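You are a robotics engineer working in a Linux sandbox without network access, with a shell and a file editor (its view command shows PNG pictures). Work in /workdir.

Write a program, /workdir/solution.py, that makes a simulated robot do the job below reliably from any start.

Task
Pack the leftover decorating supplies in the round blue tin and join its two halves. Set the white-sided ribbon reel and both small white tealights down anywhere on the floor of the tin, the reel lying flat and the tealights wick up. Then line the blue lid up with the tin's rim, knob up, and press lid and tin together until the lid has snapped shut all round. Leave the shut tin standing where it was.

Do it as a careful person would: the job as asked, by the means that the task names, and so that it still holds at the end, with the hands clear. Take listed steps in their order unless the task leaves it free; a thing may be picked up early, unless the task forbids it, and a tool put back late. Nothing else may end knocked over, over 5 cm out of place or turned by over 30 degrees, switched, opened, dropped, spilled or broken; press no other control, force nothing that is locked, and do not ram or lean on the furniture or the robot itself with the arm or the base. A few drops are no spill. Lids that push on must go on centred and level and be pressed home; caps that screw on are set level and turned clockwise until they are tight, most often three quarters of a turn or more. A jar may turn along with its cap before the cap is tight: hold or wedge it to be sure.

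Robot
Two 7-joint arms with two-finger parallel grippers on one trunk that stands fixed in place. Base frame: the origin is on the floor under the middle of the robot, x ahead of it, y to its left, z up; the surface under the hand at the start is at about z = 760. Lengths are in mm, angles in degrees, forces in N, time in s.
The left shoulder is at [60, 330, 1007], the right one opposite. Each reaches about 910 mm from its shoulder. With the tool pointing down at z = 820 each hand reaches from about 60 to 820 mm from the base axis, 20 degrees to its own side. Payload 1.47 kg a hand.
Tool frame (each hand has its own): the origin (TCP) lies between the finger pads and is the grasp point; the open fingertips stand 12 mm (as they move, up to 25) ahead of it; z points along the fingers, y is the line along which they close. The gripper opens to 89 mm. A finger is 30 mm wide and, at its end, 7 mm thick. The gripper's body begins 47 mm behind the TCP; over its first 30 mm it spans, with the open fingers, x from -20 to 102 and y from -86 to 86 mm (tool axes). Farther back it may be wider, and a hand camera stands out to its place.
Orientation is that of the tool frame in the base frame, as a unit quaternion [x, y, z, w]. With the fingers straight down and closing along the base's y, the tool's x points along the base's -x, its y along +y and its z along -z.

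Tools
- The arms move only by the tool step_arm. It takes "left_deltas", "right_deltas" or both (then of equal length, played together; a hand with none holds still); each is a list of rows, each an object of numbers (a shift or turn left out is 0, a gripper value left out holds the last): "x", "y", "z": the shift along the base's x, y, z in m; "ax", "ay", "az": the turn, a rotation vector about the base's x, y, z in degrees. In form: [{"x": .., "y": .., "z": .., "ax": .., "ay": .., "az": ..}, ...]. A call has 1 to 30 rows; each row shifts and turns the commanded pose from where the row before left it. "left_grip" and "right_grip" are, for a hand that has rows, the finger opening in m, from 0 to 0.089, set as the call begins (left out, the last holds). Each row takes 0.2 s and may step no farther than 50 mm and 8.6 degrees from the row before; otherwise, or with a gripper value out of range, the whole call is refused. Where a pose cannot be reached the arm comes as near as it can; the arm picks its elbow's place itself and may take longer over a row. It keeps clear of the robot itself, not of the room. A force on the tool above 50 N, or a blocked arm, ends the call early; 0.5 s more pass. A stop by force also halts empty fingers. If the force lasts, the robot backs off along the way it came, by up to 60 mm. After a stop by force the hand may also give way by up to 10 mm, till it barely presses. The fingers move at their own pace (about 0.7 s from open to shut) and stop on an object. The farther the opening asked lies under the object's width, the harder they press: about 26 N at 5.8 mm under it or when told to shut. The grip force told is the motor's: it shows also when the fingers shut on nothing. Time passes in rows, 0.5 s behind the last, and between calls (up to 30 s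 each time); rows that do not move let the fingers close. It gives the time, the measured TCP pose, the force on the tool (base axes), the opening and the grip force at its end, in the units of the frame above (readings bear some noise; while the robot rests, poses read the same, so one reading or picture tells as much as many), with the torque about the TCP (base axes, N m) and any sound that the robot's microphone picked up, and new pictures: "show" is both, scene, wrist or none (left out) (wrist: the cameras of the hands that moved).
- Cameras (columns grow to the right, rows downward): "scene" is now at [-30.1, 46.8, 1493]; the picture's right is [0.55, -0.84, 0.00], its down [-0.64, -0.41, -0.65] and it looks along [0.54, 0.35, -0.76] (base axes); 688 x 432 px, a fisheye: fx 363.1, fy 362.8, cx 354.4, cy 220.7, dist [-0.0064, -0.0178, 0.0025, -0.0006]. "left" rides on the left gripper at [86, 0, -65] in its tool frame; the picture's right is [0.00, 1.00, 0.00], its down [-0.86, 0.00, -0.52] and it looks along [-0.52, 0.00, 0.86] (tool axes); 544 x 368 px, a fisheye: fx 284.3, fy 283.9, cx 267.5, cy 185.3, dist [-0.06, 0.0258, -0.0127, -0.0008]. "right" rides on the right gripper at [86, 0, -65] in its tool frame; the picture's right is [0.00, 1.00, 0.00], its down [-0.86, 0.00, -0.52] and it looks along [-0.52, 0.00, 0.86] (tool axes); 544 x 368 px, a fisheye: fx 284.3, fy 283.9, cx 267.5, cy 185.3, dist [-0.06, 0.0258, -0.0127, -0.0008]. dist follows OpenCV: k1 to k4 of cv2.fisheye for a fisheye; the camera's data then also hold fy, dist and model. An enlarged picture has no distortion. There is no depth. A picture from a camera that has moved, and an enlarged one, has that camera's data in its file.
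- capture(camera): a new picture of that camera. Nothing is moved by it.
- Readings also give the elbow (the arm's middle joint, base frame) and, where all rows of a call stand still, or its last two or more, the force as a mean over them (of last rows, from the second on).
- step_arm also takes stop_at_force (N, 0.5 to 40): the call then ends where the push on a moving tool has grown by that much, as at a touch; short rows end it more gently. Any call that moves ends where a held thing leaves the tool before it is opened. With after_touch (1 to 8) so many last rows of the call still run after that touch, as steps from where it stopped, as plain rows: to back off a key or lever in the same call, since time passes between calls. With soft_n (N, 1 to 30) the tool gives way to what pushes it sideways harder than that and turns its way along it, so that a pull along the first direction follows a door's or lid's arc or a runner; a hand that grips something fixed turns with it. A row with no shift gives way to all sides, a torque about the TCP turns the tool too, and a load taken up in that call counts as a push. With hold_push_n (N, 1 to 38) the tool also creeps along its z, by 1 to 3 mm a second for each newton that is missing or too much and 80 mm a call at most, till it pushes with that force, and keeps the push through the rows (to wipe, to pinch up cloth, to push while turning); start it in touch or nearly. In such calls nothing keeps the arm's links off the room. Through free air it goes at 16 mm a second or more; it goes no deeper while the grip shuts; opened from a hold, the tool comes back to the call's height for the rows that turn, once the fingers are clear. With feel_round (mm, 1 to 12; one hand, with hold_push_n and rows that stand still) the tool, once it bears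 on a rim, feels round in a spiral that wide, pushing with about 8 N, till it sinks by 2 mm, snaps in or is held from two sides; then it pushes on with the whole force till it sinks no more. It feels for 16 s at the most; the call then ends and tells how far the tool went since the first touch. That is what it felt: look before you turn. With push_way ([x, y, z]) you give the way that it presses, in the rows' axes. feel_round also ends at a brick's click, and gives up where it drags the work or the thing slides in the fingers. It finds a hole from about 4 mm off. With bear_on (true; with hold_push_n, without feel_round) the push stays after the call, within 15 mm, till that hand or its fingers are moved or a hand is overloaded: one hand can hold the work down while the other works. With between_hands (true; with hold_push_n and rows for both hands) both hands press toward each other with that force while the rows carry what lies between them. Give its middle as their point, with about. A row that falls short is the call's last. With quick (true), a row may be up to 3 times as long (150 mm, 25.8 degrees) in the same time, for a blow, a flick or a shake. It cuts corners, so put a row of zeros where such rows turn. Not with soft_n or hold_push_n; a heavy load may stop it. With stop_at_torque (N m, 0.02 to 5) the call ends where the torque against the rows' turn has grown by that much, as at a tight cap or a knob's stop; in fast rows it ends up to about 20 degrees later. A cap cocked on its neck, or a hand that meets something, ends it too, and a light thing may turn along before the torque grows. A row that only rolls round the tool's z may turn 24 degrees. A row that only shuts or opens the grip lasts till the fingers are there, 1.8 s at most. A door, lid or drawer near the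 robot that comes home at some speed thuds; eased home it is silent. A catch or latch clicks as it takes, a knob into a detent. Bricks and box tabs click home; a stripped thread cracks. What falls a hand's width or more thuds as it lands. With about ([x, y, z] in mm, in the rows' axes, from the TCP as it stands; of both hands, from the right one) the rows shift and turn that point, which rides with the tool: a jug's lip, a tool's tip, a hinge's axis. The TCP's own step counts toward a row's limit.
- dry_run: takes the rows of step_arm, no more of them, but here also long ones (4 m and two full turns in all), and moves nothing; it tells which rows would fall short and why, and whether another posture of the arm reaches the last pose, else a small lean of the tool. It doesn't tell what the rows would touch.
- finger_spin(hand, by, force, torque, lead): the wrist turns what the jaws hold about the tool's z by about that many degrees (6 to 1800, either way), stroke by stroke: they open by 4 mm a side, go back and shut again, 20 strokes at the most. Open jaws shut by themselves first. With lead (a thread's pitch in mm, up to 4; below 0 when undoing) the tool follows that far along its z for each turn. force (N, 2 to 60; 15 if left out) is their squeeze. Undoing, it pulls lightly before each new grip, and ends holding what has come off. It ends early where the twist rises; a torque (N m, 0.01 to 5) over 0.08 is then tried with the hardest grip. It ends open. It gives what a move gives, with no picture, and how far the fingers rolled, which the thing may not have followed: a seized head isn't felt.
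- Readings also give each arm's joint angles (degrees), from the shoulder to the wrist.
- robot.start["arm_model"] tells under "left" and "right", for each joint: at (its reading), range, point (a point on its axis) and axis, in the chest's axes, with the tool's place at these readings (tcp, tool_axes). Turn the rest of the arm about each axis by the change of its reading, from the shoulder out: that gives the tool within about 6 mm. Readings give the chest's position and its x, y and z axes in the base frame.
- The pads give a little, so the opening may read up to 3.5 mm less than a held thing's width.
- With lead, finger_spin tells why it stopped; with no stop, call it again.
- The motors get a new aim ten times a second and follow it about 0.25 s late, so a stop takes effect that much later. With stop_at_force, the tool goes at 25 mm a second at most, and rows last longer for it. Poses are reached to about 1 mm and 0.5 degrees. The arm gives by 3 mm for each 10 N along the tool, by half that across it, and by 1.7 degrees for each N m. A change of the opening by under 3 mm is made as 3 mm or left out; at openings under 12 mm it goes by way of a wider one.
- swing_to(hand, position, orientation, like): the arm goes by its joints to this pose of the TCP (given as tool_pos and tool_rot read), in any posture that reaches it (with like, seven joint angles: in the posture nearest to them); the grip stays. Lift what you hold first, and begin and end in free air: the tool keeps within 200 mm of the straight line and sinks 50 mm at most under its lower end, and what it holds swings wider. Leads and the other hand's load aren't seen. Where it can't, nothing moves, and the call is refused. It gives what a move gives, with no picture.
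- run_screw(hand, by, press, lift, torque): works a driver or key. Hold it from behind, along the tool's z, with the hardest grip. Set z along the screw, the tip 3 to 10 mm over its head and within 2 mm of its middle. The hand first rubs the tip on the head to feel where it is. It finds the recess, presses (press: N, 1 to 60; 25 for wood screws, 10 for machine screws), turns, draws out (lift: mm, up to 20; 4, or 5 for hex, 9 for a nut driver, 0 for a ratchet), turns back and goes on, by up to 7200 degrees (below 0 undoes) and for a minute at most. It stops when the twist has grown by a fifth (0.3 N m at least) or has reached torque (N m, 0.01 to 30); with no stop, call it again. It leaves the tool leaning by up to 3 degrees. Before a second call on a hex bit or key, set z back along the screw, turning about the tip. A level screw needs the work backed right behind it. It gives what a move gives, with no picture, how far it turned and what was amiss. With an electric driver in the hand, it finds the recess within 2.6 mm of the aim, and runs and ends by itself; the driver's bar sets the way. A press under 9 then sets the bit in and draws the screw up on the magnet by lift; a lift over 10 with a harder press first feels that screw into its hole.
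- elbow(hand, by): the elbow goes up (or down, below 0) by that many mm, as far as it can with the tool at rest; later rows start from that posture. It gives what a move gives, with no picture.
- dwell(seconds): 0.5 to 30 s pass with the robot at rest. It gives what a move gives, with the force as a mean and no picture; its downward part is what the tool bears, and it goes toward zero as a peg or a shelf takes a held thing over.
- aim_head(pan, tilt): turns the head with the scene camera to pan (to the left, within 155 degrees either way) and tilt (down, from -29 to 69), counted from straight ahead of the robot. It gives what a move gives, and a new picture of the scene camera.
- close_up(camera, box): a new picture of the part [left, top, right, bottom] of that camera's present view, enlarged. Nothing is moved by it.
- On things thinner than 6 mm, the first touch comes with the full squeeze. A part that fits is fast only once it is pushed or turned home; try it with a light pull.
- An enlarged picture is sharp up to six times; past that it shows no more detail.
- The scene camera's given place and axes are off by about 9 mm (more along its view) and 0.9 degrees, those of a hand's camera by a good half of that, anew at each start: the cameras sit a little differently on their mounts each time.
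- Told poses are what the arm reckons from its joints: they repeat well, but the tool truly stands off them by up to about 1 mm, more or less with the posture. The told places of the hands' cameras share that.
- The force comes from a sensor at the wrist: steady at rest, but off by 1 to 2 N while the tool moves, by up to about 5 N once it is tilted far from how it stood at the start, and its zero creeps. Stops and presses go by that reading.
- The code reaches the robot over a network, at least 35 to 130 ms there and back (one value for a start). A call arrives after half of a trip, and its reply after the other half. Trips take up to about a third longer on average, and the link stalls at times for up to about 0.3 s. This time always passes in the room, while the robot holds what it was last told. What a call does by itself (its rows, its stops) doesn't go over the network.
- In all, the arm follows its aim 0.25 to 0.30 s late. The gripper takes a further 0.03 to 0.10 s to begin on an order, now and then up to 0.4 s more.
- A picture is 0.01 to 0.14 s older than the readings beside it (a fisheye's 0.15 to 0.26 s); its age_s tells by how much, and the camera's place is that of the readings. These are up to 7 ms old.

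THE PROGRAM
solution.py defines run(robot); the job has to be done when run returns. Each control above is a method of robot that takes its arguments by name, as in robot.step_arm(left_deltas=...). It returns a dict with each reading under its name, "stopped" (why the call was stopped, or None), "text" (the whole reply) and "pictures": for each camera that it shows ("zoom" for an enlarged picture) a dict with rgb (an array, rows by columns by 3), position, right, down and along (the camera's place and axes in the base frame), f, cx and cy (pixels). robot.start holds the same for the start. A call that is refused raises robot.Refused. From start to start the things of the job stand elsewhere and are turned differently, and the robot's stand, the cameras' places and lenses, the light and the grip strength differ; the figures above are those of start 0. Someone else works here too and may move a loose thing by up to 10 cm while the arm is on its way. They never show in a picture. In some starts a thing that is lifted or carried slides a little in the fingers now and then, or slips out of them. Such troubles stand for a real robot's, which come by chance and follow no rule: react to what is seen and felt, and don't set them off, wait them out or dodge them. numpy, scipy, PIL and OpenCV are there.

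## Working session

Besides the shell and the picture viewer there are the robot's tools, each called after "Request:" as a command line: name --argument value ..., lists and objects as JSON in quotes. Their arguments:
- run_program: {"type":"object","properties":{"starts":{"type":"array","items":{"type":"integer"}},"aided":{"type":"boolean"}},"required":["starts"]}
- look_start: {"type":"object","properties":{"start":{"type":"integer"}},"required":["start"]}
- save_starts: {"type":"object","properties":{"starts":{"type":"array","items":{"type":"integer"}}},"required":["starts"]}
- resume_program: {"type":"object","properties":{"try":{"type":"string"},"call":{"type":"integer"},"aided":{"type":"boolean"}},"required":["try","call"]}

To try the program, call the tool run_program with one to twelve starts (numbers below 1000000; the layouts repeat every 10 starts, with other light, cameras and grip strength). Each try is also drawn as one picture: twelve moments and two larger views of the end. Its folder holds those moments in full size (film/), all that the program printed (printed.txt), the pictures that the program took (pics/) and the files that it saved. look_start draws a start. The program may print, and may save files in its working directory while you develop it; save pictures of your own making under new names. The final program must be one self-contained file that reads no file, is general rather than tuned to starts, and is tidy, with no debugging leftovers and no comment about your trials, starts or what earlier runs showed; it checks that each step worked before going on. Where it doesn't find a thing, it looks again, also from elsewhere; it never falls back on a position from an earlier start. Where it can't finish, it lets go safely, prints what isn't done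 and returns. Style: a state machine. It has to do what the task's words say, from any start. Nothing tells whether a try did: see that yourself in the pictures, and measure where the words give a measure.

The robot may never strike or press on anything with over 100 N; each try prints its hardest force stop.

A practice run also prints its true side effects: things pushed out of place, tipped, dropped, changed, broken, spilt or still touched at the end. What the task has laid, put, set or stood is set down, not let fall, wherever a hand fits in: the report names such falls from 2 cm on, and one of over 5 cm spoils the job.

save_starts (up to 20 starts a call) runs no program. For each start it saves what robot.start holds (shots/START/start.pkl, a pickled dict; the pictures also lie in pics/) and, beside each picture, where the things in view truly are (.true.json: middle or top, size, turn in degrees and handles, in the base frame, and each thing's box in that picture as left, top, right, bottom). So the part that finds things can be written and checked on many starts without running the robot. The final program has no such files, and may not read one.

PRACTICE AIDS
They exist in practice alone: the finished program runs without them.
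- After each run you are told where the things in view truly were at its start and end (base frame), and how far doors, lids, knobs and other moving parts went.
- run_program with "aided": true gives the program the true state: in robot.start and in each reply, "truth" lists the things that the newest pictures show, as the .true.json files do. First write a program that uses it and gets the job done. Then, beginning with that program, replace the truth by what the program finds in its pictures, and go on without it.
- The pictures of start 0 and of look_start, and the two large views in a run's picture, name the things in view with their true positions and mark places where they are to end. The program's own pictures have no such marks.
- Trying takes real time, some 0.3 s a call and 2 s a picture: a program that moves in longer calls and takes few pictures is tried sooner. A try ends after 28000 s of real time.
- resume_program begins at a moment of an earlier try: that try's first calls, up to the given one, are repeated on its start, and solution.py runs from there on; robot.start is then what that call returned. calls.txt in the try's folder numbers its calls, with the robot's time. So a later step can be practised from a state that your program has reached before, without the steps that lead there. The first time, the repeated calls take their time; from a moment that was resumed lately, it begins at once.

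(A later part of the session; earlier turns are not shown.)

```bash
cd /workdir && cat build.sh && wc -l src/*.py && cat src/a_vision.py
```

```text
cat src/a_vision.py src/b_arm.py src/c_job.py > solution.py
[ -n "$1" ] && cat src/dev.py >> solution.py
[ -n "$2" ] && cat src/$2.py >> solution.py
python -c "import solution" && wc -l solution.py
  396 src/a_vision.py
  200 src/b_arm.py
  451 src/c_job.py
   29 src/dev.py
   49 src/drop.py
  221 src/vision.py
 1346 total
"""Packs a ribbon reel and two tealights into a round tin and presses the tin's lid shut.

Lengths are in mm, angles in degrees and forces in N, all in the robot's base frame.
"""
from collections import namedtuple
from dataclasses import dataclass

import cv2
import numpy as np
from scipy.ndimage import gaussian_filter1d
from scipy.optimize import least_squares
from scipy.spatial import cKDTree
from scipy.spatial.transform import Rotation

UP = np.array([0.0, 0.0, 1.0])
TABLE = 760.0
TIN_FLOOR = TABLE + 4.0
TIN_RIM = TABLE + 50.0
LID_SEAT = TABLE + 37.0  # the lid's lower edge while it rests on the rim

# The fingers come down `opening` wide and close toward `squeeze` with their tips `tips` over the
# thing's foot; they then read `width`, give or take `slack`.
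Grip = namedtuple("Grip", "opening squeeze width slack tips")
# `support` is the share of a thing's outline that has to show for it to be taken as found.
Shape = namedtuple("Shape", "name radius height support grip")
TIN = Shape("tin", 83.0, 50.0, 0.55, None)
LID = Shape("lid", 84.5, 15.3, 0.6, Grip(45.0, 0.0, 21.0, 5.0, 21.0))
REEL = Shape("reel", 40.0, 22.0, 0.55, Grip(89.0, 62.0, 64.0, 8.0, 1.7))
TEALIGHT = Shape("tealight", 19.0, 17.0, 0.8, Grip(50.0, 31.0, 38.0, 4.0, 3.0))


class Trouble(Exception):
    """A step did not work out."""


class Astray(Trouble):
    """A thing got away near `place`, and may lie anyhow."""

    def __init__(self, message, place):
        super().__init__(message)
        self.place = place


# ---------------------------------------------------------------- geometry

def heading(degrees):
    """Unit vectors in the plane of the table."""
    angle = np.radians(degrees)
    return np.stack([np.cos(angle), np.sin(angle)], axis=-1)


def at_height(xy, z):
    xy = np.asarray(xy, float)[..., :2]
    return np.concatenate([xy, np.broadcast_to(z, xy.shape[:-1])[..., None]], axis=-1)


def apart(a, b):
    """The level distance between points."""
    return np.linalg.norm(np.asarray(a)[..., :2] - np.asarray(b)[..., :2], axis=-1)


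def unit(vectors):
    return vectors / np.linalg.norm(vectors, axis=-1, keepdims=True)


def leaning(tilt, way):
    """The unit vector that leans from the vertical by `tilt` toward the heading `way`."""
    return at_height(np.sin(np.radians(tilt)) * heading(way), np.cos(np.radians(tilt)))


def slant(axis):
    """The angle between a unit vector and the vertical."""
    return np.degrees(np.arccos(np.clip(axis[2], -1, 1)))


def tilt_to(axis):
    """The shortest turn that takes the vertical to a unit vector."""
    return Rotation.from_quat([-axis[1], axis[0], 0.0, 1.0 + axis[2]])


def circle(centre, radius, step=5.0, axis=UP):
    return centre + tilt_to(axis).apply(at_height(radius * heading(np.arange(0, 360, step)), 0.0))


def plan_grid(middle, half, step):
    line = np.arange(-half, half + step / 2, step)
    return np.stack(np.meshgrid(middle[0] + line, middle[1] + line, indexing="ij"), axis=-1)


# ---------------------------------------------------------------- seeing

class View:
    """A picture with its camera's pose, corrected by the camera's mounting error where that is known."""

    def __init__(self, picture, mount=None, hand_pose=None):
        self.hand_pose = hand_pose
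        self.rgb = picture["rgb"].astype(np.float32)
        self.white = self.rgb.min(axis=2)
        self.blue = np.ascontiguousarray(self.rgb[..., 2])
        self.focal = np.array([picture["f"], picture.get("fy", picture["f"])])
        self.middle = np.array([picture["cx"], picture["cy"]])
        self.dist = picture.get("dist")
        self.told_place = np.array(picture["position"], float)
        axes = np.column_stack([picture["right"], picture["down"], picture["along"]])
        self.told_axes = Rotation.from_matrix(axes).as_matrix()
        self.place, self.axes, self.doubt = self.told_place, self.told_axes, 25.0
        if mount is not None:
            self.remount(mount)

    def remount(self, mount):
        self.doubt = 4.0
        self.place = self.told_place + self.told_axes @ mount[:3]
        self.axes = self.told_axes @ Rotation.from_rotvec(mount[3:], degrees=True).as_matrix()

    def bend(self, angle):
        if self.dist is None:
            return np.tan(np.minimum(angle, 1.5))
        k, square = self.dist, angle * angle
        return angle * (1 + square * (k[0] + square * (k[1] + square * (k[2] + square * k[3]))))

    def rays(self, points):
        """Rays to points of the room, in the camera's own axes."""
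        return (points - self.place) @ self.axes

    def project(self, points):
        rays = self.rays(points)
        off = np.hypot(rays[..., 0], rays[..., 1]) + 1e-9
        angle = np.arctan2(off, rays[..., 2])
        pixels = self.middle + self.focal * rays[..., :2] * (self.bend(angle) / off)[..., None]
        return np.where((angle < 1.3)[..., None], pixels, -1000.0)

    def sample(self, image, points):
        """The image's values at points of the room (NaN outside the picture)."""
        pixels = self.project(points).astype(np.float32).reshape(len(points), -1, 2)
        values = cv2.remap(image, pixels, None, cv2.INTER_LINEAR,
                           borderMode=cv2.BORDER_CONSTANT, borderValue=(np.nan,) * 3)
        return values.reshape(points.shape[:-1] + image.shape[2:])

    def on_plane(self, rays, z):
        rays = rays @ self.axes.T
        return self.place + rays * ((z - self.place[2]) / rays[..., 2])[..., None]

    def grain(self, point):
        """The size of a pixel at a point of the room."""
        return np.linalg.norm(point - self.place) / self.focal[0]


@dataclass
class Sighting:
    """A round thing as it was seen: the middle, axis and radius of its face.

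    `support` is the share of the outline that showed, `view` the view that showed it best and `rays` the
    outline in that view.
    """
    shape: Shape
    centre: np.ndarray
    axis: np.ndarray
    radius: float
    support: float
    view: View
    rays: np.ndarray

    @property
    def foot(self):
        return self.centre - self.shape.height * self.axis

    def lies_at(self, height):
        return abs(self.foot[2] - height) < 5.0 and slant(self.axis) < 12.0


def trace_edge(view, image, ring, outward, reach, either_way):
    """How far outward of each point of a ring the image darkens most (or has its sharpest edge), and how much."""
    grain = view.grain(ring.mean(axis=0))
    offsets = np.arange(-reach - 2 * grain, reach + 2 * grain, grain / 4)
    profile = view.sample(image, ring[:, None] + offsets[:, None] * outward[:, None])
    fall = np.nan_to_num(-4 * gaussian_filter1d(profile, 2.5, axis=1, order=1, mode="nearest"))
    if either_way:
        fall = np.abs(fall - gaussian_filter1d(fall, 8.0, axis=1, mode="nearest"))
    peak = (fall[:, 1:-1] >= fall[:, :-2]) & (fall[:, 1:-1] > fall[:, 2:]) & (np.abs(offsets[1:-1]) <= reach)
    index = 1 + np.argmax(np.where(peak, fall[:, 1:-1], -1), axis=1)
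    rows = np.arange(len(ring))
    before, top, after = (fall[rows, index + k] for k in (-1, 0, 1))
    shift = np.clip(0.5 * (before - after) / np.minimum(before - 2 * top + after, -1e-6), -0.5, 0.5)
    return offsets[index] + shift * grain / 4, np.where(peak[rows, index - 1], top, 0)


def trace_outline(view, shape, centre, axis, radius, reach, pale_ground):
    """Traces the edge of a thing's face (of the lid, its whole outline) near where it is expected.

    Gives the edge's points, how far they lie outside the expected ring (NaN where no edge shows), and how
    the ring moves there with the thing's shift (3), tilt (2) and radius.
    """
    step = 3.0 if shape.radius > 50 else 5.0
    out = circle(np.zeros(3), 1.0, step, axis)
    ring = centre + radius * out
    if shape is LID:
        ring[((view.place - ring) * out).sum(axis=1) > 0] -= shape.height * axis
    across = unit(np.cross(np.cross(axis, out), view.place - ring))
    offset, contrast = trace_edge(view, view.blue if shape is LID else view.white, ring, across, reach, pale_ground)
    faces_us = unit(view.place - centre) @ axis > 0.2
    tilt = -radius * (across @ axis)[:, None] * heading(np.arange(0, 360, step))
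    motion = np.column_stack([across, tilt, (across * out).sum(axis=1)])
    return ring + offset[:, None] * across, np.where(faces_us & (contrast > 2.0), offset, np.nan), motion


def fit_outline(views, shape, centre, axis=UP, radius=None, pale_ground=False):
    """Fits a round thing from a first guess: from one view at that height, from several anywhere."""
    radius = radius or shape.radius
    grain = min(view.grain(centre) for view in views)
    if len(views) == 1:  # a camera that sits askew sees the thing a little tilted
        stiffness = np.array([1e-3, 1e-3, 1e6, *[5e5 / views[0].doubt ** 2] * 2, 0.5])
        leeway = (1.2 if pale_ground else 0.7) * grain + 0.1
    else:
        stiffness = np.array([1e-3, 1e-3, 1e-3, 30.0, 30.0, 20.0])
        leeway = 1.2 * grain + 0.1
    for window in (3.0 + grain, 2.0 + grain, 2.5 * grain, 1.5 * grain):
        traces = [trace_outline(view, shape, centre, axis, radius, window, pale_ground) for view in views]
        edges, offsets, motions = (np.array(part) for part in zip(*traces))
        seen = ~np.isnan(offsets)
        if seen.sum() < 12:
            return None
        offset, motion, step = offsets[seen], motions[seen], np.zeros(6)
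        pull = stiffness * [0, 0, 0, *-axis[:2] * (len(views) == 1), shape.radius - radius]
        for scale in np.geomspace(window, 0.5 * grain, 8):
            weighted = motion.T / (1 + ((offset - motion @ step) / scale) ** 2) ** 2
            step = np.linalg.solve(weighted @ motion + np.diag(stiffness), weighted @ offset + pull)
        centre, axis, radius = centre + step[:3], tilt_to(axis).apply(unit(UP + [*step[3:5], 0])), radius + step[5]
    good = np.abs(offsets - motions @ step) < leeway
    shares = good.mean(axis=1)
    best = np.argmax(shares)
    return Sighting(shape, centre, axis, radius, np.sort(shares)[-3:].mean(), views[best],
                    views[best].rays(edges[best][good[best]]))


def colours(sighting, inner, outer):
    """The colours on a band round the middle of a thing's face."""
    points = np.stack([circle(sighting.centre, radius, 10.0, sighting.axis) for radius in np.linspace(inner, outer, 6)])
    values = sighting.view.sample(sighting.view.rgb, points).reshape(-1, 3)
    values = values[~np.isnan(values[:, 0])]
    return values if len(values) else np.zeros((1, 3))


def blueness(rgb):
    return (rgb[..., 2] - rgb[..., 0]) / (rgb[..., 2] + rgb[..., 0] + 20)


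def looks_right(sighting):
    """Tells the thing from other round things by its size and its face."""
    shape, view, centre = sighting.shape, sighting.view, sighting.centre
    leeway = 0.6 + 0.8 * view.grain(centre) + shape.radius * view.doubt / (view.place[2] - centre[2])
    if abs(sighting.radius - shape.radius) > leeway:
        return False
    face = colours(sighting, 0.4 * shape.radius, 0.8 * shape.radius)
    if shape is LID:
        return np.percentile(blueness(face), 75) > 0.13
    dim, usual = np.percentile(face.min(axis=1), [20, 50])
    if abs(np.median(blueness(face))) > 0.2 or usual < 40:
        return False
    if shape is REEL:
        return np.percentile(colours(sighting, 2, 11).min(axis=1), 20) < 0.8 * usual
    return shape is TIN or dim > 0.6 * usual


def sift(sightings, support):
    """The sightings that hold, best first, one for each thing."""
    found = []
    for seen in sorted(filter(None, sightings), key=lambda seen: -seen.support):
        if seen.support >= support and looks_right(seen) and all(
                np.linalg.norm(seen.centre - other.centre) > 0.8 * seen.shape.radius for other in found):
            found.append(seen)
    return found


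def peaks(score, places, spacing, least, most):
    """The indices of the highest scores that lie well apart."""
    score = score.copy()
    for _ in range(most):
        best = np.unravel_index(np.argmax(score), score.shape)
        if score[best] < least:
            return
        score[np.linalg.norm(places - places[best], axis=-1) < spacing] = 0
        yield best


def ring_scores(image, radius):
    """How well the edges of a plan image lie along a ring of that many cells round each cell."""
    along, across = (np.nan_to_num(slope) for slope in np.gradient(cv2.GaussianBlur(image, (5, 5), 1.0)))
    edges = (along + 1j * across) ** 2 / (along ** 2 + across ** 2 + 2.0)
    offsets = plan_grid((0, 0), np.ceil(radius + 3), 1.0) @ [1, 1j]
    ring = np.exp(-0.5 * (np.abs(offsets) - radius) ** 2)
    kernel = ring / ring.sum() * np.exp(2j * np.angle(offsets))
    return sum(cv2.filter2D(part(edges), -1, part(kernel), borderType=cv2.BORDER_CONSTANT)
               for part in (np.real, np.imag))


def shading(view, shape):
    """The image in which a thing stands out best."""
    return blueness(view.rgb) * 150 if shape is LID else view.white


def find(views, shape, middle, half, foot=TABLE, support=None, pale_ground=False):
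    """All things of a shape that lie flat at height `foot` in a square round `middle`, best first."""
    support = support or shape.support
    step = 1.0 if shape is TEALIGHT else 2.0
    grid = at_height(plan_grid(middle, half + shape.radius + 6, step), foot + shape.height)
    images = [view.sample(shading(view, shape), grid) for view in views]
    spread = shape.radius * views[0].doubt / (views[0].place[2] - foot - shape.height) // step
    radii = shape.radius + step * np.arange(-spread, spread + 1)
    scores = np.mean([[ring_scores(image, radius / step) for radius in radii] for image in images], axis=0)
    score, radius = scores.max(axis=0), radii[scores.argmax(axis=0)]
    score[np.abs(grid[..., :2] - middle[:2]).max(axis=-1) > half] = 0
    fits = [fit_outline(views, shape, grid[at], UP, radius[at], pale_ground)
            for at in peaks(score, grid, 0.5 * shape.radius, 0.15, 12)]
    return [seen for seen in sift(fits, support) if seen.lies_at(foot)]


def find_fallen(views, shape, middle, half):
    """All things of a shape round `middle`, however they lie or lean, best first."""
    step = 0.55 * shape.radius ** 0.45
    plan = plan_grid(middle, half + shape.radius, step)
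    grid = np.stack([at_height(plan, z) for z in np.arange(TABLE - 2 * step, TABLE + 110, step)], axis=2)
    votes = np.zeros((9, *grid.shape[:3]), np.float32)  # as a form in an edge's direction, at each point
    for view in views:
        image = cv2.GaussianBlur(shading(view, shape), (0, 0), 0.6 * step / view.grain(grid[0, 0, 0]))
        slope = np.nan_to_num(np.gradient(view.sample(image, grid)))
        steep = (slope ** 2).sum(axis=0)
        votes += (np.multiply.outer(np.eye(3), steep) - 3 * slope * slope[:, None]).reshape(votes.shape) / (steep + 8)
    turn = 1.3 * np.degrees(2 * step / shape.radius)
    axes = [leaning(tilt, way) for tilt in np.linspace(0, 90, round(90 / turn) + 1) if tilt < 35 or shape is not LID
            for way in np.linspace(0, 360, 1 + round(360 * np.sin(np.radians(tilt)) / turn), endpoint=False)]
    score, choice = np.zeros(grid.shape[:3], np.float32), np.zeros(grid.shape[:3], int)
    for index, axis in enumerate(axes):
        total = 0
        for out in circle(np.zeros(3), 1.0, 15.0, axis)[:12]:
            along = np.cross(axis, out).astype(np.float32)
            edge = np.tensordot(np.outer(along, along).ravel(), votes, 1)
            cells = np.round(out * shape.radius / step).astype(int)
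            total = total + np.roll(edge, cells, (0, 1, 2)) + np.roll(edge, -cells, (0, 1, 2))
        choice[total > score] = index
        score = np.maximum(score, total)
    score[np.abs(grid[..., :2] - middle[:2]).max(axis=-1) > half] = 0
    fits = [fit_outline(views, shape, grid[at], side * axes[choice[at]], pale_ground=shape is not LID)
            for at in peaks(score, grid, 3 * step, 1.0, 30) for side in (1, -1) if side * axes[choice[at]][2] > -0.3]
    return sift(fits, shape.support)


def fit_mount(sightings):
    """A hand camera's mounting error from several sightings of the tin's rim, and the misfit that is left."""
    def misfits(unknown):
        parts = []
        for sighting in sightings:
            sighting.view.remount(unknown[:6])
            edge = sighting.view.on_plane(sighting.rays, TIN_RIM)
            parts.append((apart(edge, unknown[6:]) - TIN.radius) / np.sqrt(len(edge)))
        return np.concatenate(parts)

    usual = np.array([4.0, 4.0, 10.0, 0.4, 0.4, 0.4])
    best = np.concatenate([np.zeros(6), sightings[-1].centre[:2]])
    for _ in range(3):
        best = least_squares(lambda unknown: np.concatenate([misfits(unknown) / 0.25, unknown[:6] / usual]), best).x
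        misfit = np.linalg.norm(misfits(best)) / np.sqrt(len(sightings))
        sightings = [fit_outline([seen.view], TIN, at_height(best[6:], TIN_RIM)) or seen for seen in sightings]
    return best[:6], misfit


def raised_points(views, middle):
    """Points of whatever stands up from the table round `middle`, by matching edges between the views."""
    def blur(image, sigma):
        return cv2.GaussianBlur(image, (0, 0), sigma)

    def edges(view):
        light = np.log(view.rgb + 15)
        light = np.dstack([light.mean(axis=2), 1.5 * (light[..., 0] - light[..., 2])])
        return blur(light, 0.8) - blur(light, 3.0)

    images = [edges(view) for view in views]
    levels = TABLE + np.arange(0, 125, 2.5)
    grid = at_height(plan_grid(middle, 140, 1.4), TABLE + 40)
    clouds = []
    for view, image in zip(views, images):
        own, rays = view.sample(image, grid), view.rays(grid)
        costs = []
        for level in levels:
            points = view.on_plane(rays, level)
            unlike = [blur(np.abs(other.sample(seen, points) - own).sum(axis=-1), 1.5)
                      for other, seen in zip(views, images) if other is not view]
            costs.append(np.sort(np.nan_to_num(unlike, nan=1.0), axis=0)[:2].mean(axis=0))
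        costs = np.array(costs)
        best, least = costs.argmin(axis=0), costs.min(axis=0)
        strength = blur(np.abs(own).sum(axis=-1), 1.5)
        sure = (least < 0.55 * costs[:2].min(axis=0)) & (least < 0.65 * strength) & (strength > 0.035)
        sure &= (best > 2) & (best < len(levels) - 1)
        clouds.append(view.on_plane(rays[sure], levels[best[sure]]))
    points = np.concatenate(clouds)
    votes = sum(cKDTree(cloud).query(points, distance_upper_bound=3.0)[0] < 3.0 for cloud in clouds)
    return 2.0 * np.unique(np.round(points[votes >= 2] / 2.0), axis=0)
```

```bash
cd /workdir && cat src/b_arm.py
```

```text
# ---------------------------------------------------------------- moving
# A pose is [x, y, z, yaw, roll, pitch] of the TCP; with all angles at zero the fingers point down and
# the hand's camera is on the robot's side.

DOWN = Rotation.from_quat([0, 1, 0, 0])
EASY_TURN = 20.0  # of the hand against the line from its shoulder, clear of the last joint's stop
TRAVEL = 930.0  # a height of the TCP at which the hand is clear of the things of the job
TOUCH = 3.0


def orientation(pose):
    tilt = Rotation.from_rotvec([pose[4], pose[5], 0], degrees=True)
    return Rotation.from_euler("z", pose[3], degrees=True) * tilt * DOWN


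def as_pose(place, rotation, near_yaw):
    turned = rotation * DOWN.inv()
    yaw = 2 * np.degrees(np.arctan2(*turned.as_quat()[2:]))
    yaw = near_yaw + (yaw - near_yaw + 180) % 360 - 180
    tilt = (Rotation.from_euler("z", -yaw, degrees=True) * turned).as_rotvec(degrees=True)
    return np.array([*place, yaw, *tilt[:2]])


def lean(pose):
    """The angle between the fingers and the vertical."""
    return np.hypot(pose[4], pose[5])


def backed(pose, distance):
    """The pose drawn back along the fingers."""
    return pose - np.concatenate([orientation(pose).apply([0, 0, distance]), np.zeros(3)])


def shifted(pose, x=0.0, y=0.0, z=0.0):
    return pose + [x, y, z, 0, 0, 0]


def tips_ahead(opening):
    """How far the fingertips, which swing on links, stand ahead of the TCP."""
    return np.sqrt(55.0 ** 2 - (opening / 2 - 9) ** 2) - 29.9


def grip_pose(shape, foot, yaw, pitch=0.0, axis=UP):
    """The pose in which the hand, pitched against a thing's axis, holds it with its underside at `foot`."""
    sine = np.sin(np.radians(pitch))
    tips = at_height(-17 * sine * abs(sine) * heading(yaw), shape.grip.tips + 15 * abs(sine))
    upright = backed(np.array([*tips, yaw, 0.0, pitch]), tips_ahead(shape.grip.width))
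    tilt = tilt_to(axis)
    return as_pose(foot + tilt.apply(upright[:3]), tilt * orientation(upright), yaw)


def clearance(pose, opening, obstacles):
    """The least gap between obstacle points and the hand as it comes along its fingers to a pose."""
    half, tips = opening / 2, tips_ahead(opening)
    boxes = np.array([[-15, 15, half + 7, 25], [-9, 9, half + 13, tips - 8], [-15, 15, half + 30, tips - 46],
                      [-20, 30, 86, -47], [0, 112, 25, -55], [-60, 115, 86, -77]])
    back, front, side, end = boxes.T[:, :, None]
    x, y, z = orientation(pose).inv().apply(obstacles - pose[:3]).T
    gaps = np.array([np.maximum(back - x, x - front), np.abs(y) - side, z - end])
    return (np.linalg.norm(np.maximum(gaps, 0), axis=0) + np.minimum(gaps.max(axis=0), 0)).min()


class Arm:
    """One arm with its gripper and camera."""

    def __init__(self, robot, side):
        self.robot, self.side = robot, side
        self.sign = 1 if side == "left" else -1
        self.shoulder = np.array([60.0, 330.0 * self.sign, 1007.0])
        self.mount = None
        self.parked = False
        self.held = None
        self.sounds = []
        self.note(robot.start)

    def note(self, reply):
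        place = np.array(reply[f"{self.side}_tool_pos"], float)
        self.pose = as_pose(place, Rotation.from_quat(reply[f"{self.side}_tool_rot"]), self.yaw(place, 100.0))
        self.width = reply[f"{self.side}_grip_width"]
        self.grip_force = reply[f"{self.side}_grip_force"]
        self.sounds += [sound for sound in ("snap", "pop") if sound in str(reply.get("heard"))]

    def bearing(self, point):
        return np.degrees(np.arctan2(point[1] - self.shoulder[1], point[0] - self.shoulder[0]))

    def yaw(self, point, turn=EASY_TURN):
        return self.bearing(point) + self.sign * turn

    def over(self, point, z, turn=EASY_TURN):
        return np.array([point[0], point[1], z, self.yaw(point, turn), 0.0, 0.0])

    def reaches(self, pose):
        axis = orientation(pose).apply([0, 0, 1])
        span = pose[:3] - 247 * axis - self.shoulder
        along = span @ axis
        return np.hypot(along, np.linalg.norm(span - along * axis) - 76) < 640

    def grips(self, shape):
        return self.grip_force > 2.5 and abs(self.width - shape.grip.width) < shape.grip.slack

    def play(self, rows, opening=None, **options):
        """One call of the arm; raises Astray if what the hand held is gone."""
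        options[f"{self.side}_deltas"] = rows
        if opening is not None:
            options[f"{self.side}_grip"] = opening / 1000
        reply = self.robot.step_arm(**options)
        self.note(reply)
        if self.held and "left the tool" in (reply["stopped"] or ""):
            self.note(self.robot.dwell(seconds=0.8))
        if self.held and not self.grips(self.held):
            lost, self.held = self.held, None
            raise Astray(f"the {lost.name} slipped out of the fingers", self.pose[:3])
        return reply

    def glide(self, goal, step, **options):
        """Goes straight to a pose; tells whether a force stopped the hand on the way."""
        self.parked = False
        for _ in range(12):
            way = goal - self.pose
            count = int(np.ceil(max(np.linalg.norm(way[:3]) / step, np.linalg.norm(way[3:]) / 7, 1e-3)))
            poses = np.linspace(self.pose, goal, count + 1)[:31]
            rows = [dict(zip(("x", "y", "z", "ax", "ay", "az"), map(float, (
                *(after - before)[:3] / 1000,
                *(orientation(after) * orientation(before).inv()).as_rotvec(degrees=True)))))
                for before, after in zip(poses, poses[1:])]
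            stopped = self.play(rows, **options)["stopped"]
            if stopped and "left the tool" not in stopped:
                return True
            if not stopped and count <= 30:
                return False
        raise Trouble(f"the {self.side} arm keeps stopping")

    def move(self, goal, step=35.0, within=2.5, **options):
        """Goes to a pose through free air and checks that it got there."""
        for _ in range(5):
            if self.glide(goal, step, **options):
                raise Trouble(f"the {self.side} arm was stopped on its way")
            error = goal - self.pose
            if np.linalg.norm(error[:3]) < within and np.linalg.norm(error[3:]) < 1.5:
                return
        if np.linalg.norm(error[:3]) > 3.0:
            raise Trouble(f"the {self.side} arm does not reach {goal[:3].round()}")

    def feel(self, goal, step=2.0):
        """Goes slowly toward a pose; tells whether the hand touched something on the way."""
        return self.glide(goal, step, stop_at_force=TOUCH)

    def lower(self, pose):
        """Lowers the held thing till it rests; tells whether it did so at about that pose."""
        touched = self.feel(shifted(pose, z=10.0), 4.0) or self.feel(shifted(pose, z=-6.0), 1.5)
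        return touched and self.pose[2] < pose[2] + 12

    def set_fingers(self, opening):
        self.play([{}] * 4, opening)

    def grasp(self, shape):
        self.set_fingers(shape.grip.squeeze)
        self.play([{}] * 2)
        if not self.grips(shape):
            raise Trouble(f"the fingers did not get hold of the {shape.name}")
        self.held = shape

    def release(self):
        shape, self.held = self.held, None
        self.set_fingers(shape.grip.opening)
        self.play([{}])

    def rise(self, z=TRAVEL):
        """Draws the hand back along its fingers, as far toward that height as the arm reaches."""
        for distance in np.arange((z - self.pose[2]) / np.cos(np.radians(min(lean(self.pose), 45))), 3.0, -10.0):
            if self.reaches(backed(self.pose, distance)):
                self.glide(backed(self.pose, distance), 20.0)
                return

    def look(self):
        picture = self.play([{}], show="wrist")["pictures"][self.side]
        return View(picture, self.mount, self.pose)

    def sees_wick(self, tealight, view):
        """Whether an enlarged picture from where a view was taken shows a dark wick in a tealight's middle."""
        self.move(view.hand_pose)
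        middle, half = view.project(tealight.centre), 11.0 / view.grain(tealight.centre)
        limits = np.tile(view.white.shape[::-1], 2)
        box = np.clip(np.concatenate([middle - half, middle + half]).round(), 0, limits).astype(int).tolist()
        face = self.robot.close_up(camera=self.side, box=box)["pictures"]["zoom"]["rgb"].mean(axis=2)
        face = cv2.resize(face, (60, 60), interpolation=cv2.INTER_AREA)
        spots = face / cv2.morphologyEx(face, cv2.MORPH_CLOSE, np.ones((13, 13)))
        return spots[12:-12, 12:-12].min() < 0.75

    def park(self):
        """Takes the hand aside, in the posture that leaves its last joint free to turn."""
        if not self.parked:
            self.rise()
            home = self.over((330.0, 420.0 * self.sign), 1000.0)
            self.note(self.robot.swing_to(hand=self.side, position=home[:3].tolist(),
                                          orientation=orientation(home).as_quat().tolist(),
                                          like=[-18, -35, 0, 130, 0, 85, -160]))
            self.parked = True
```

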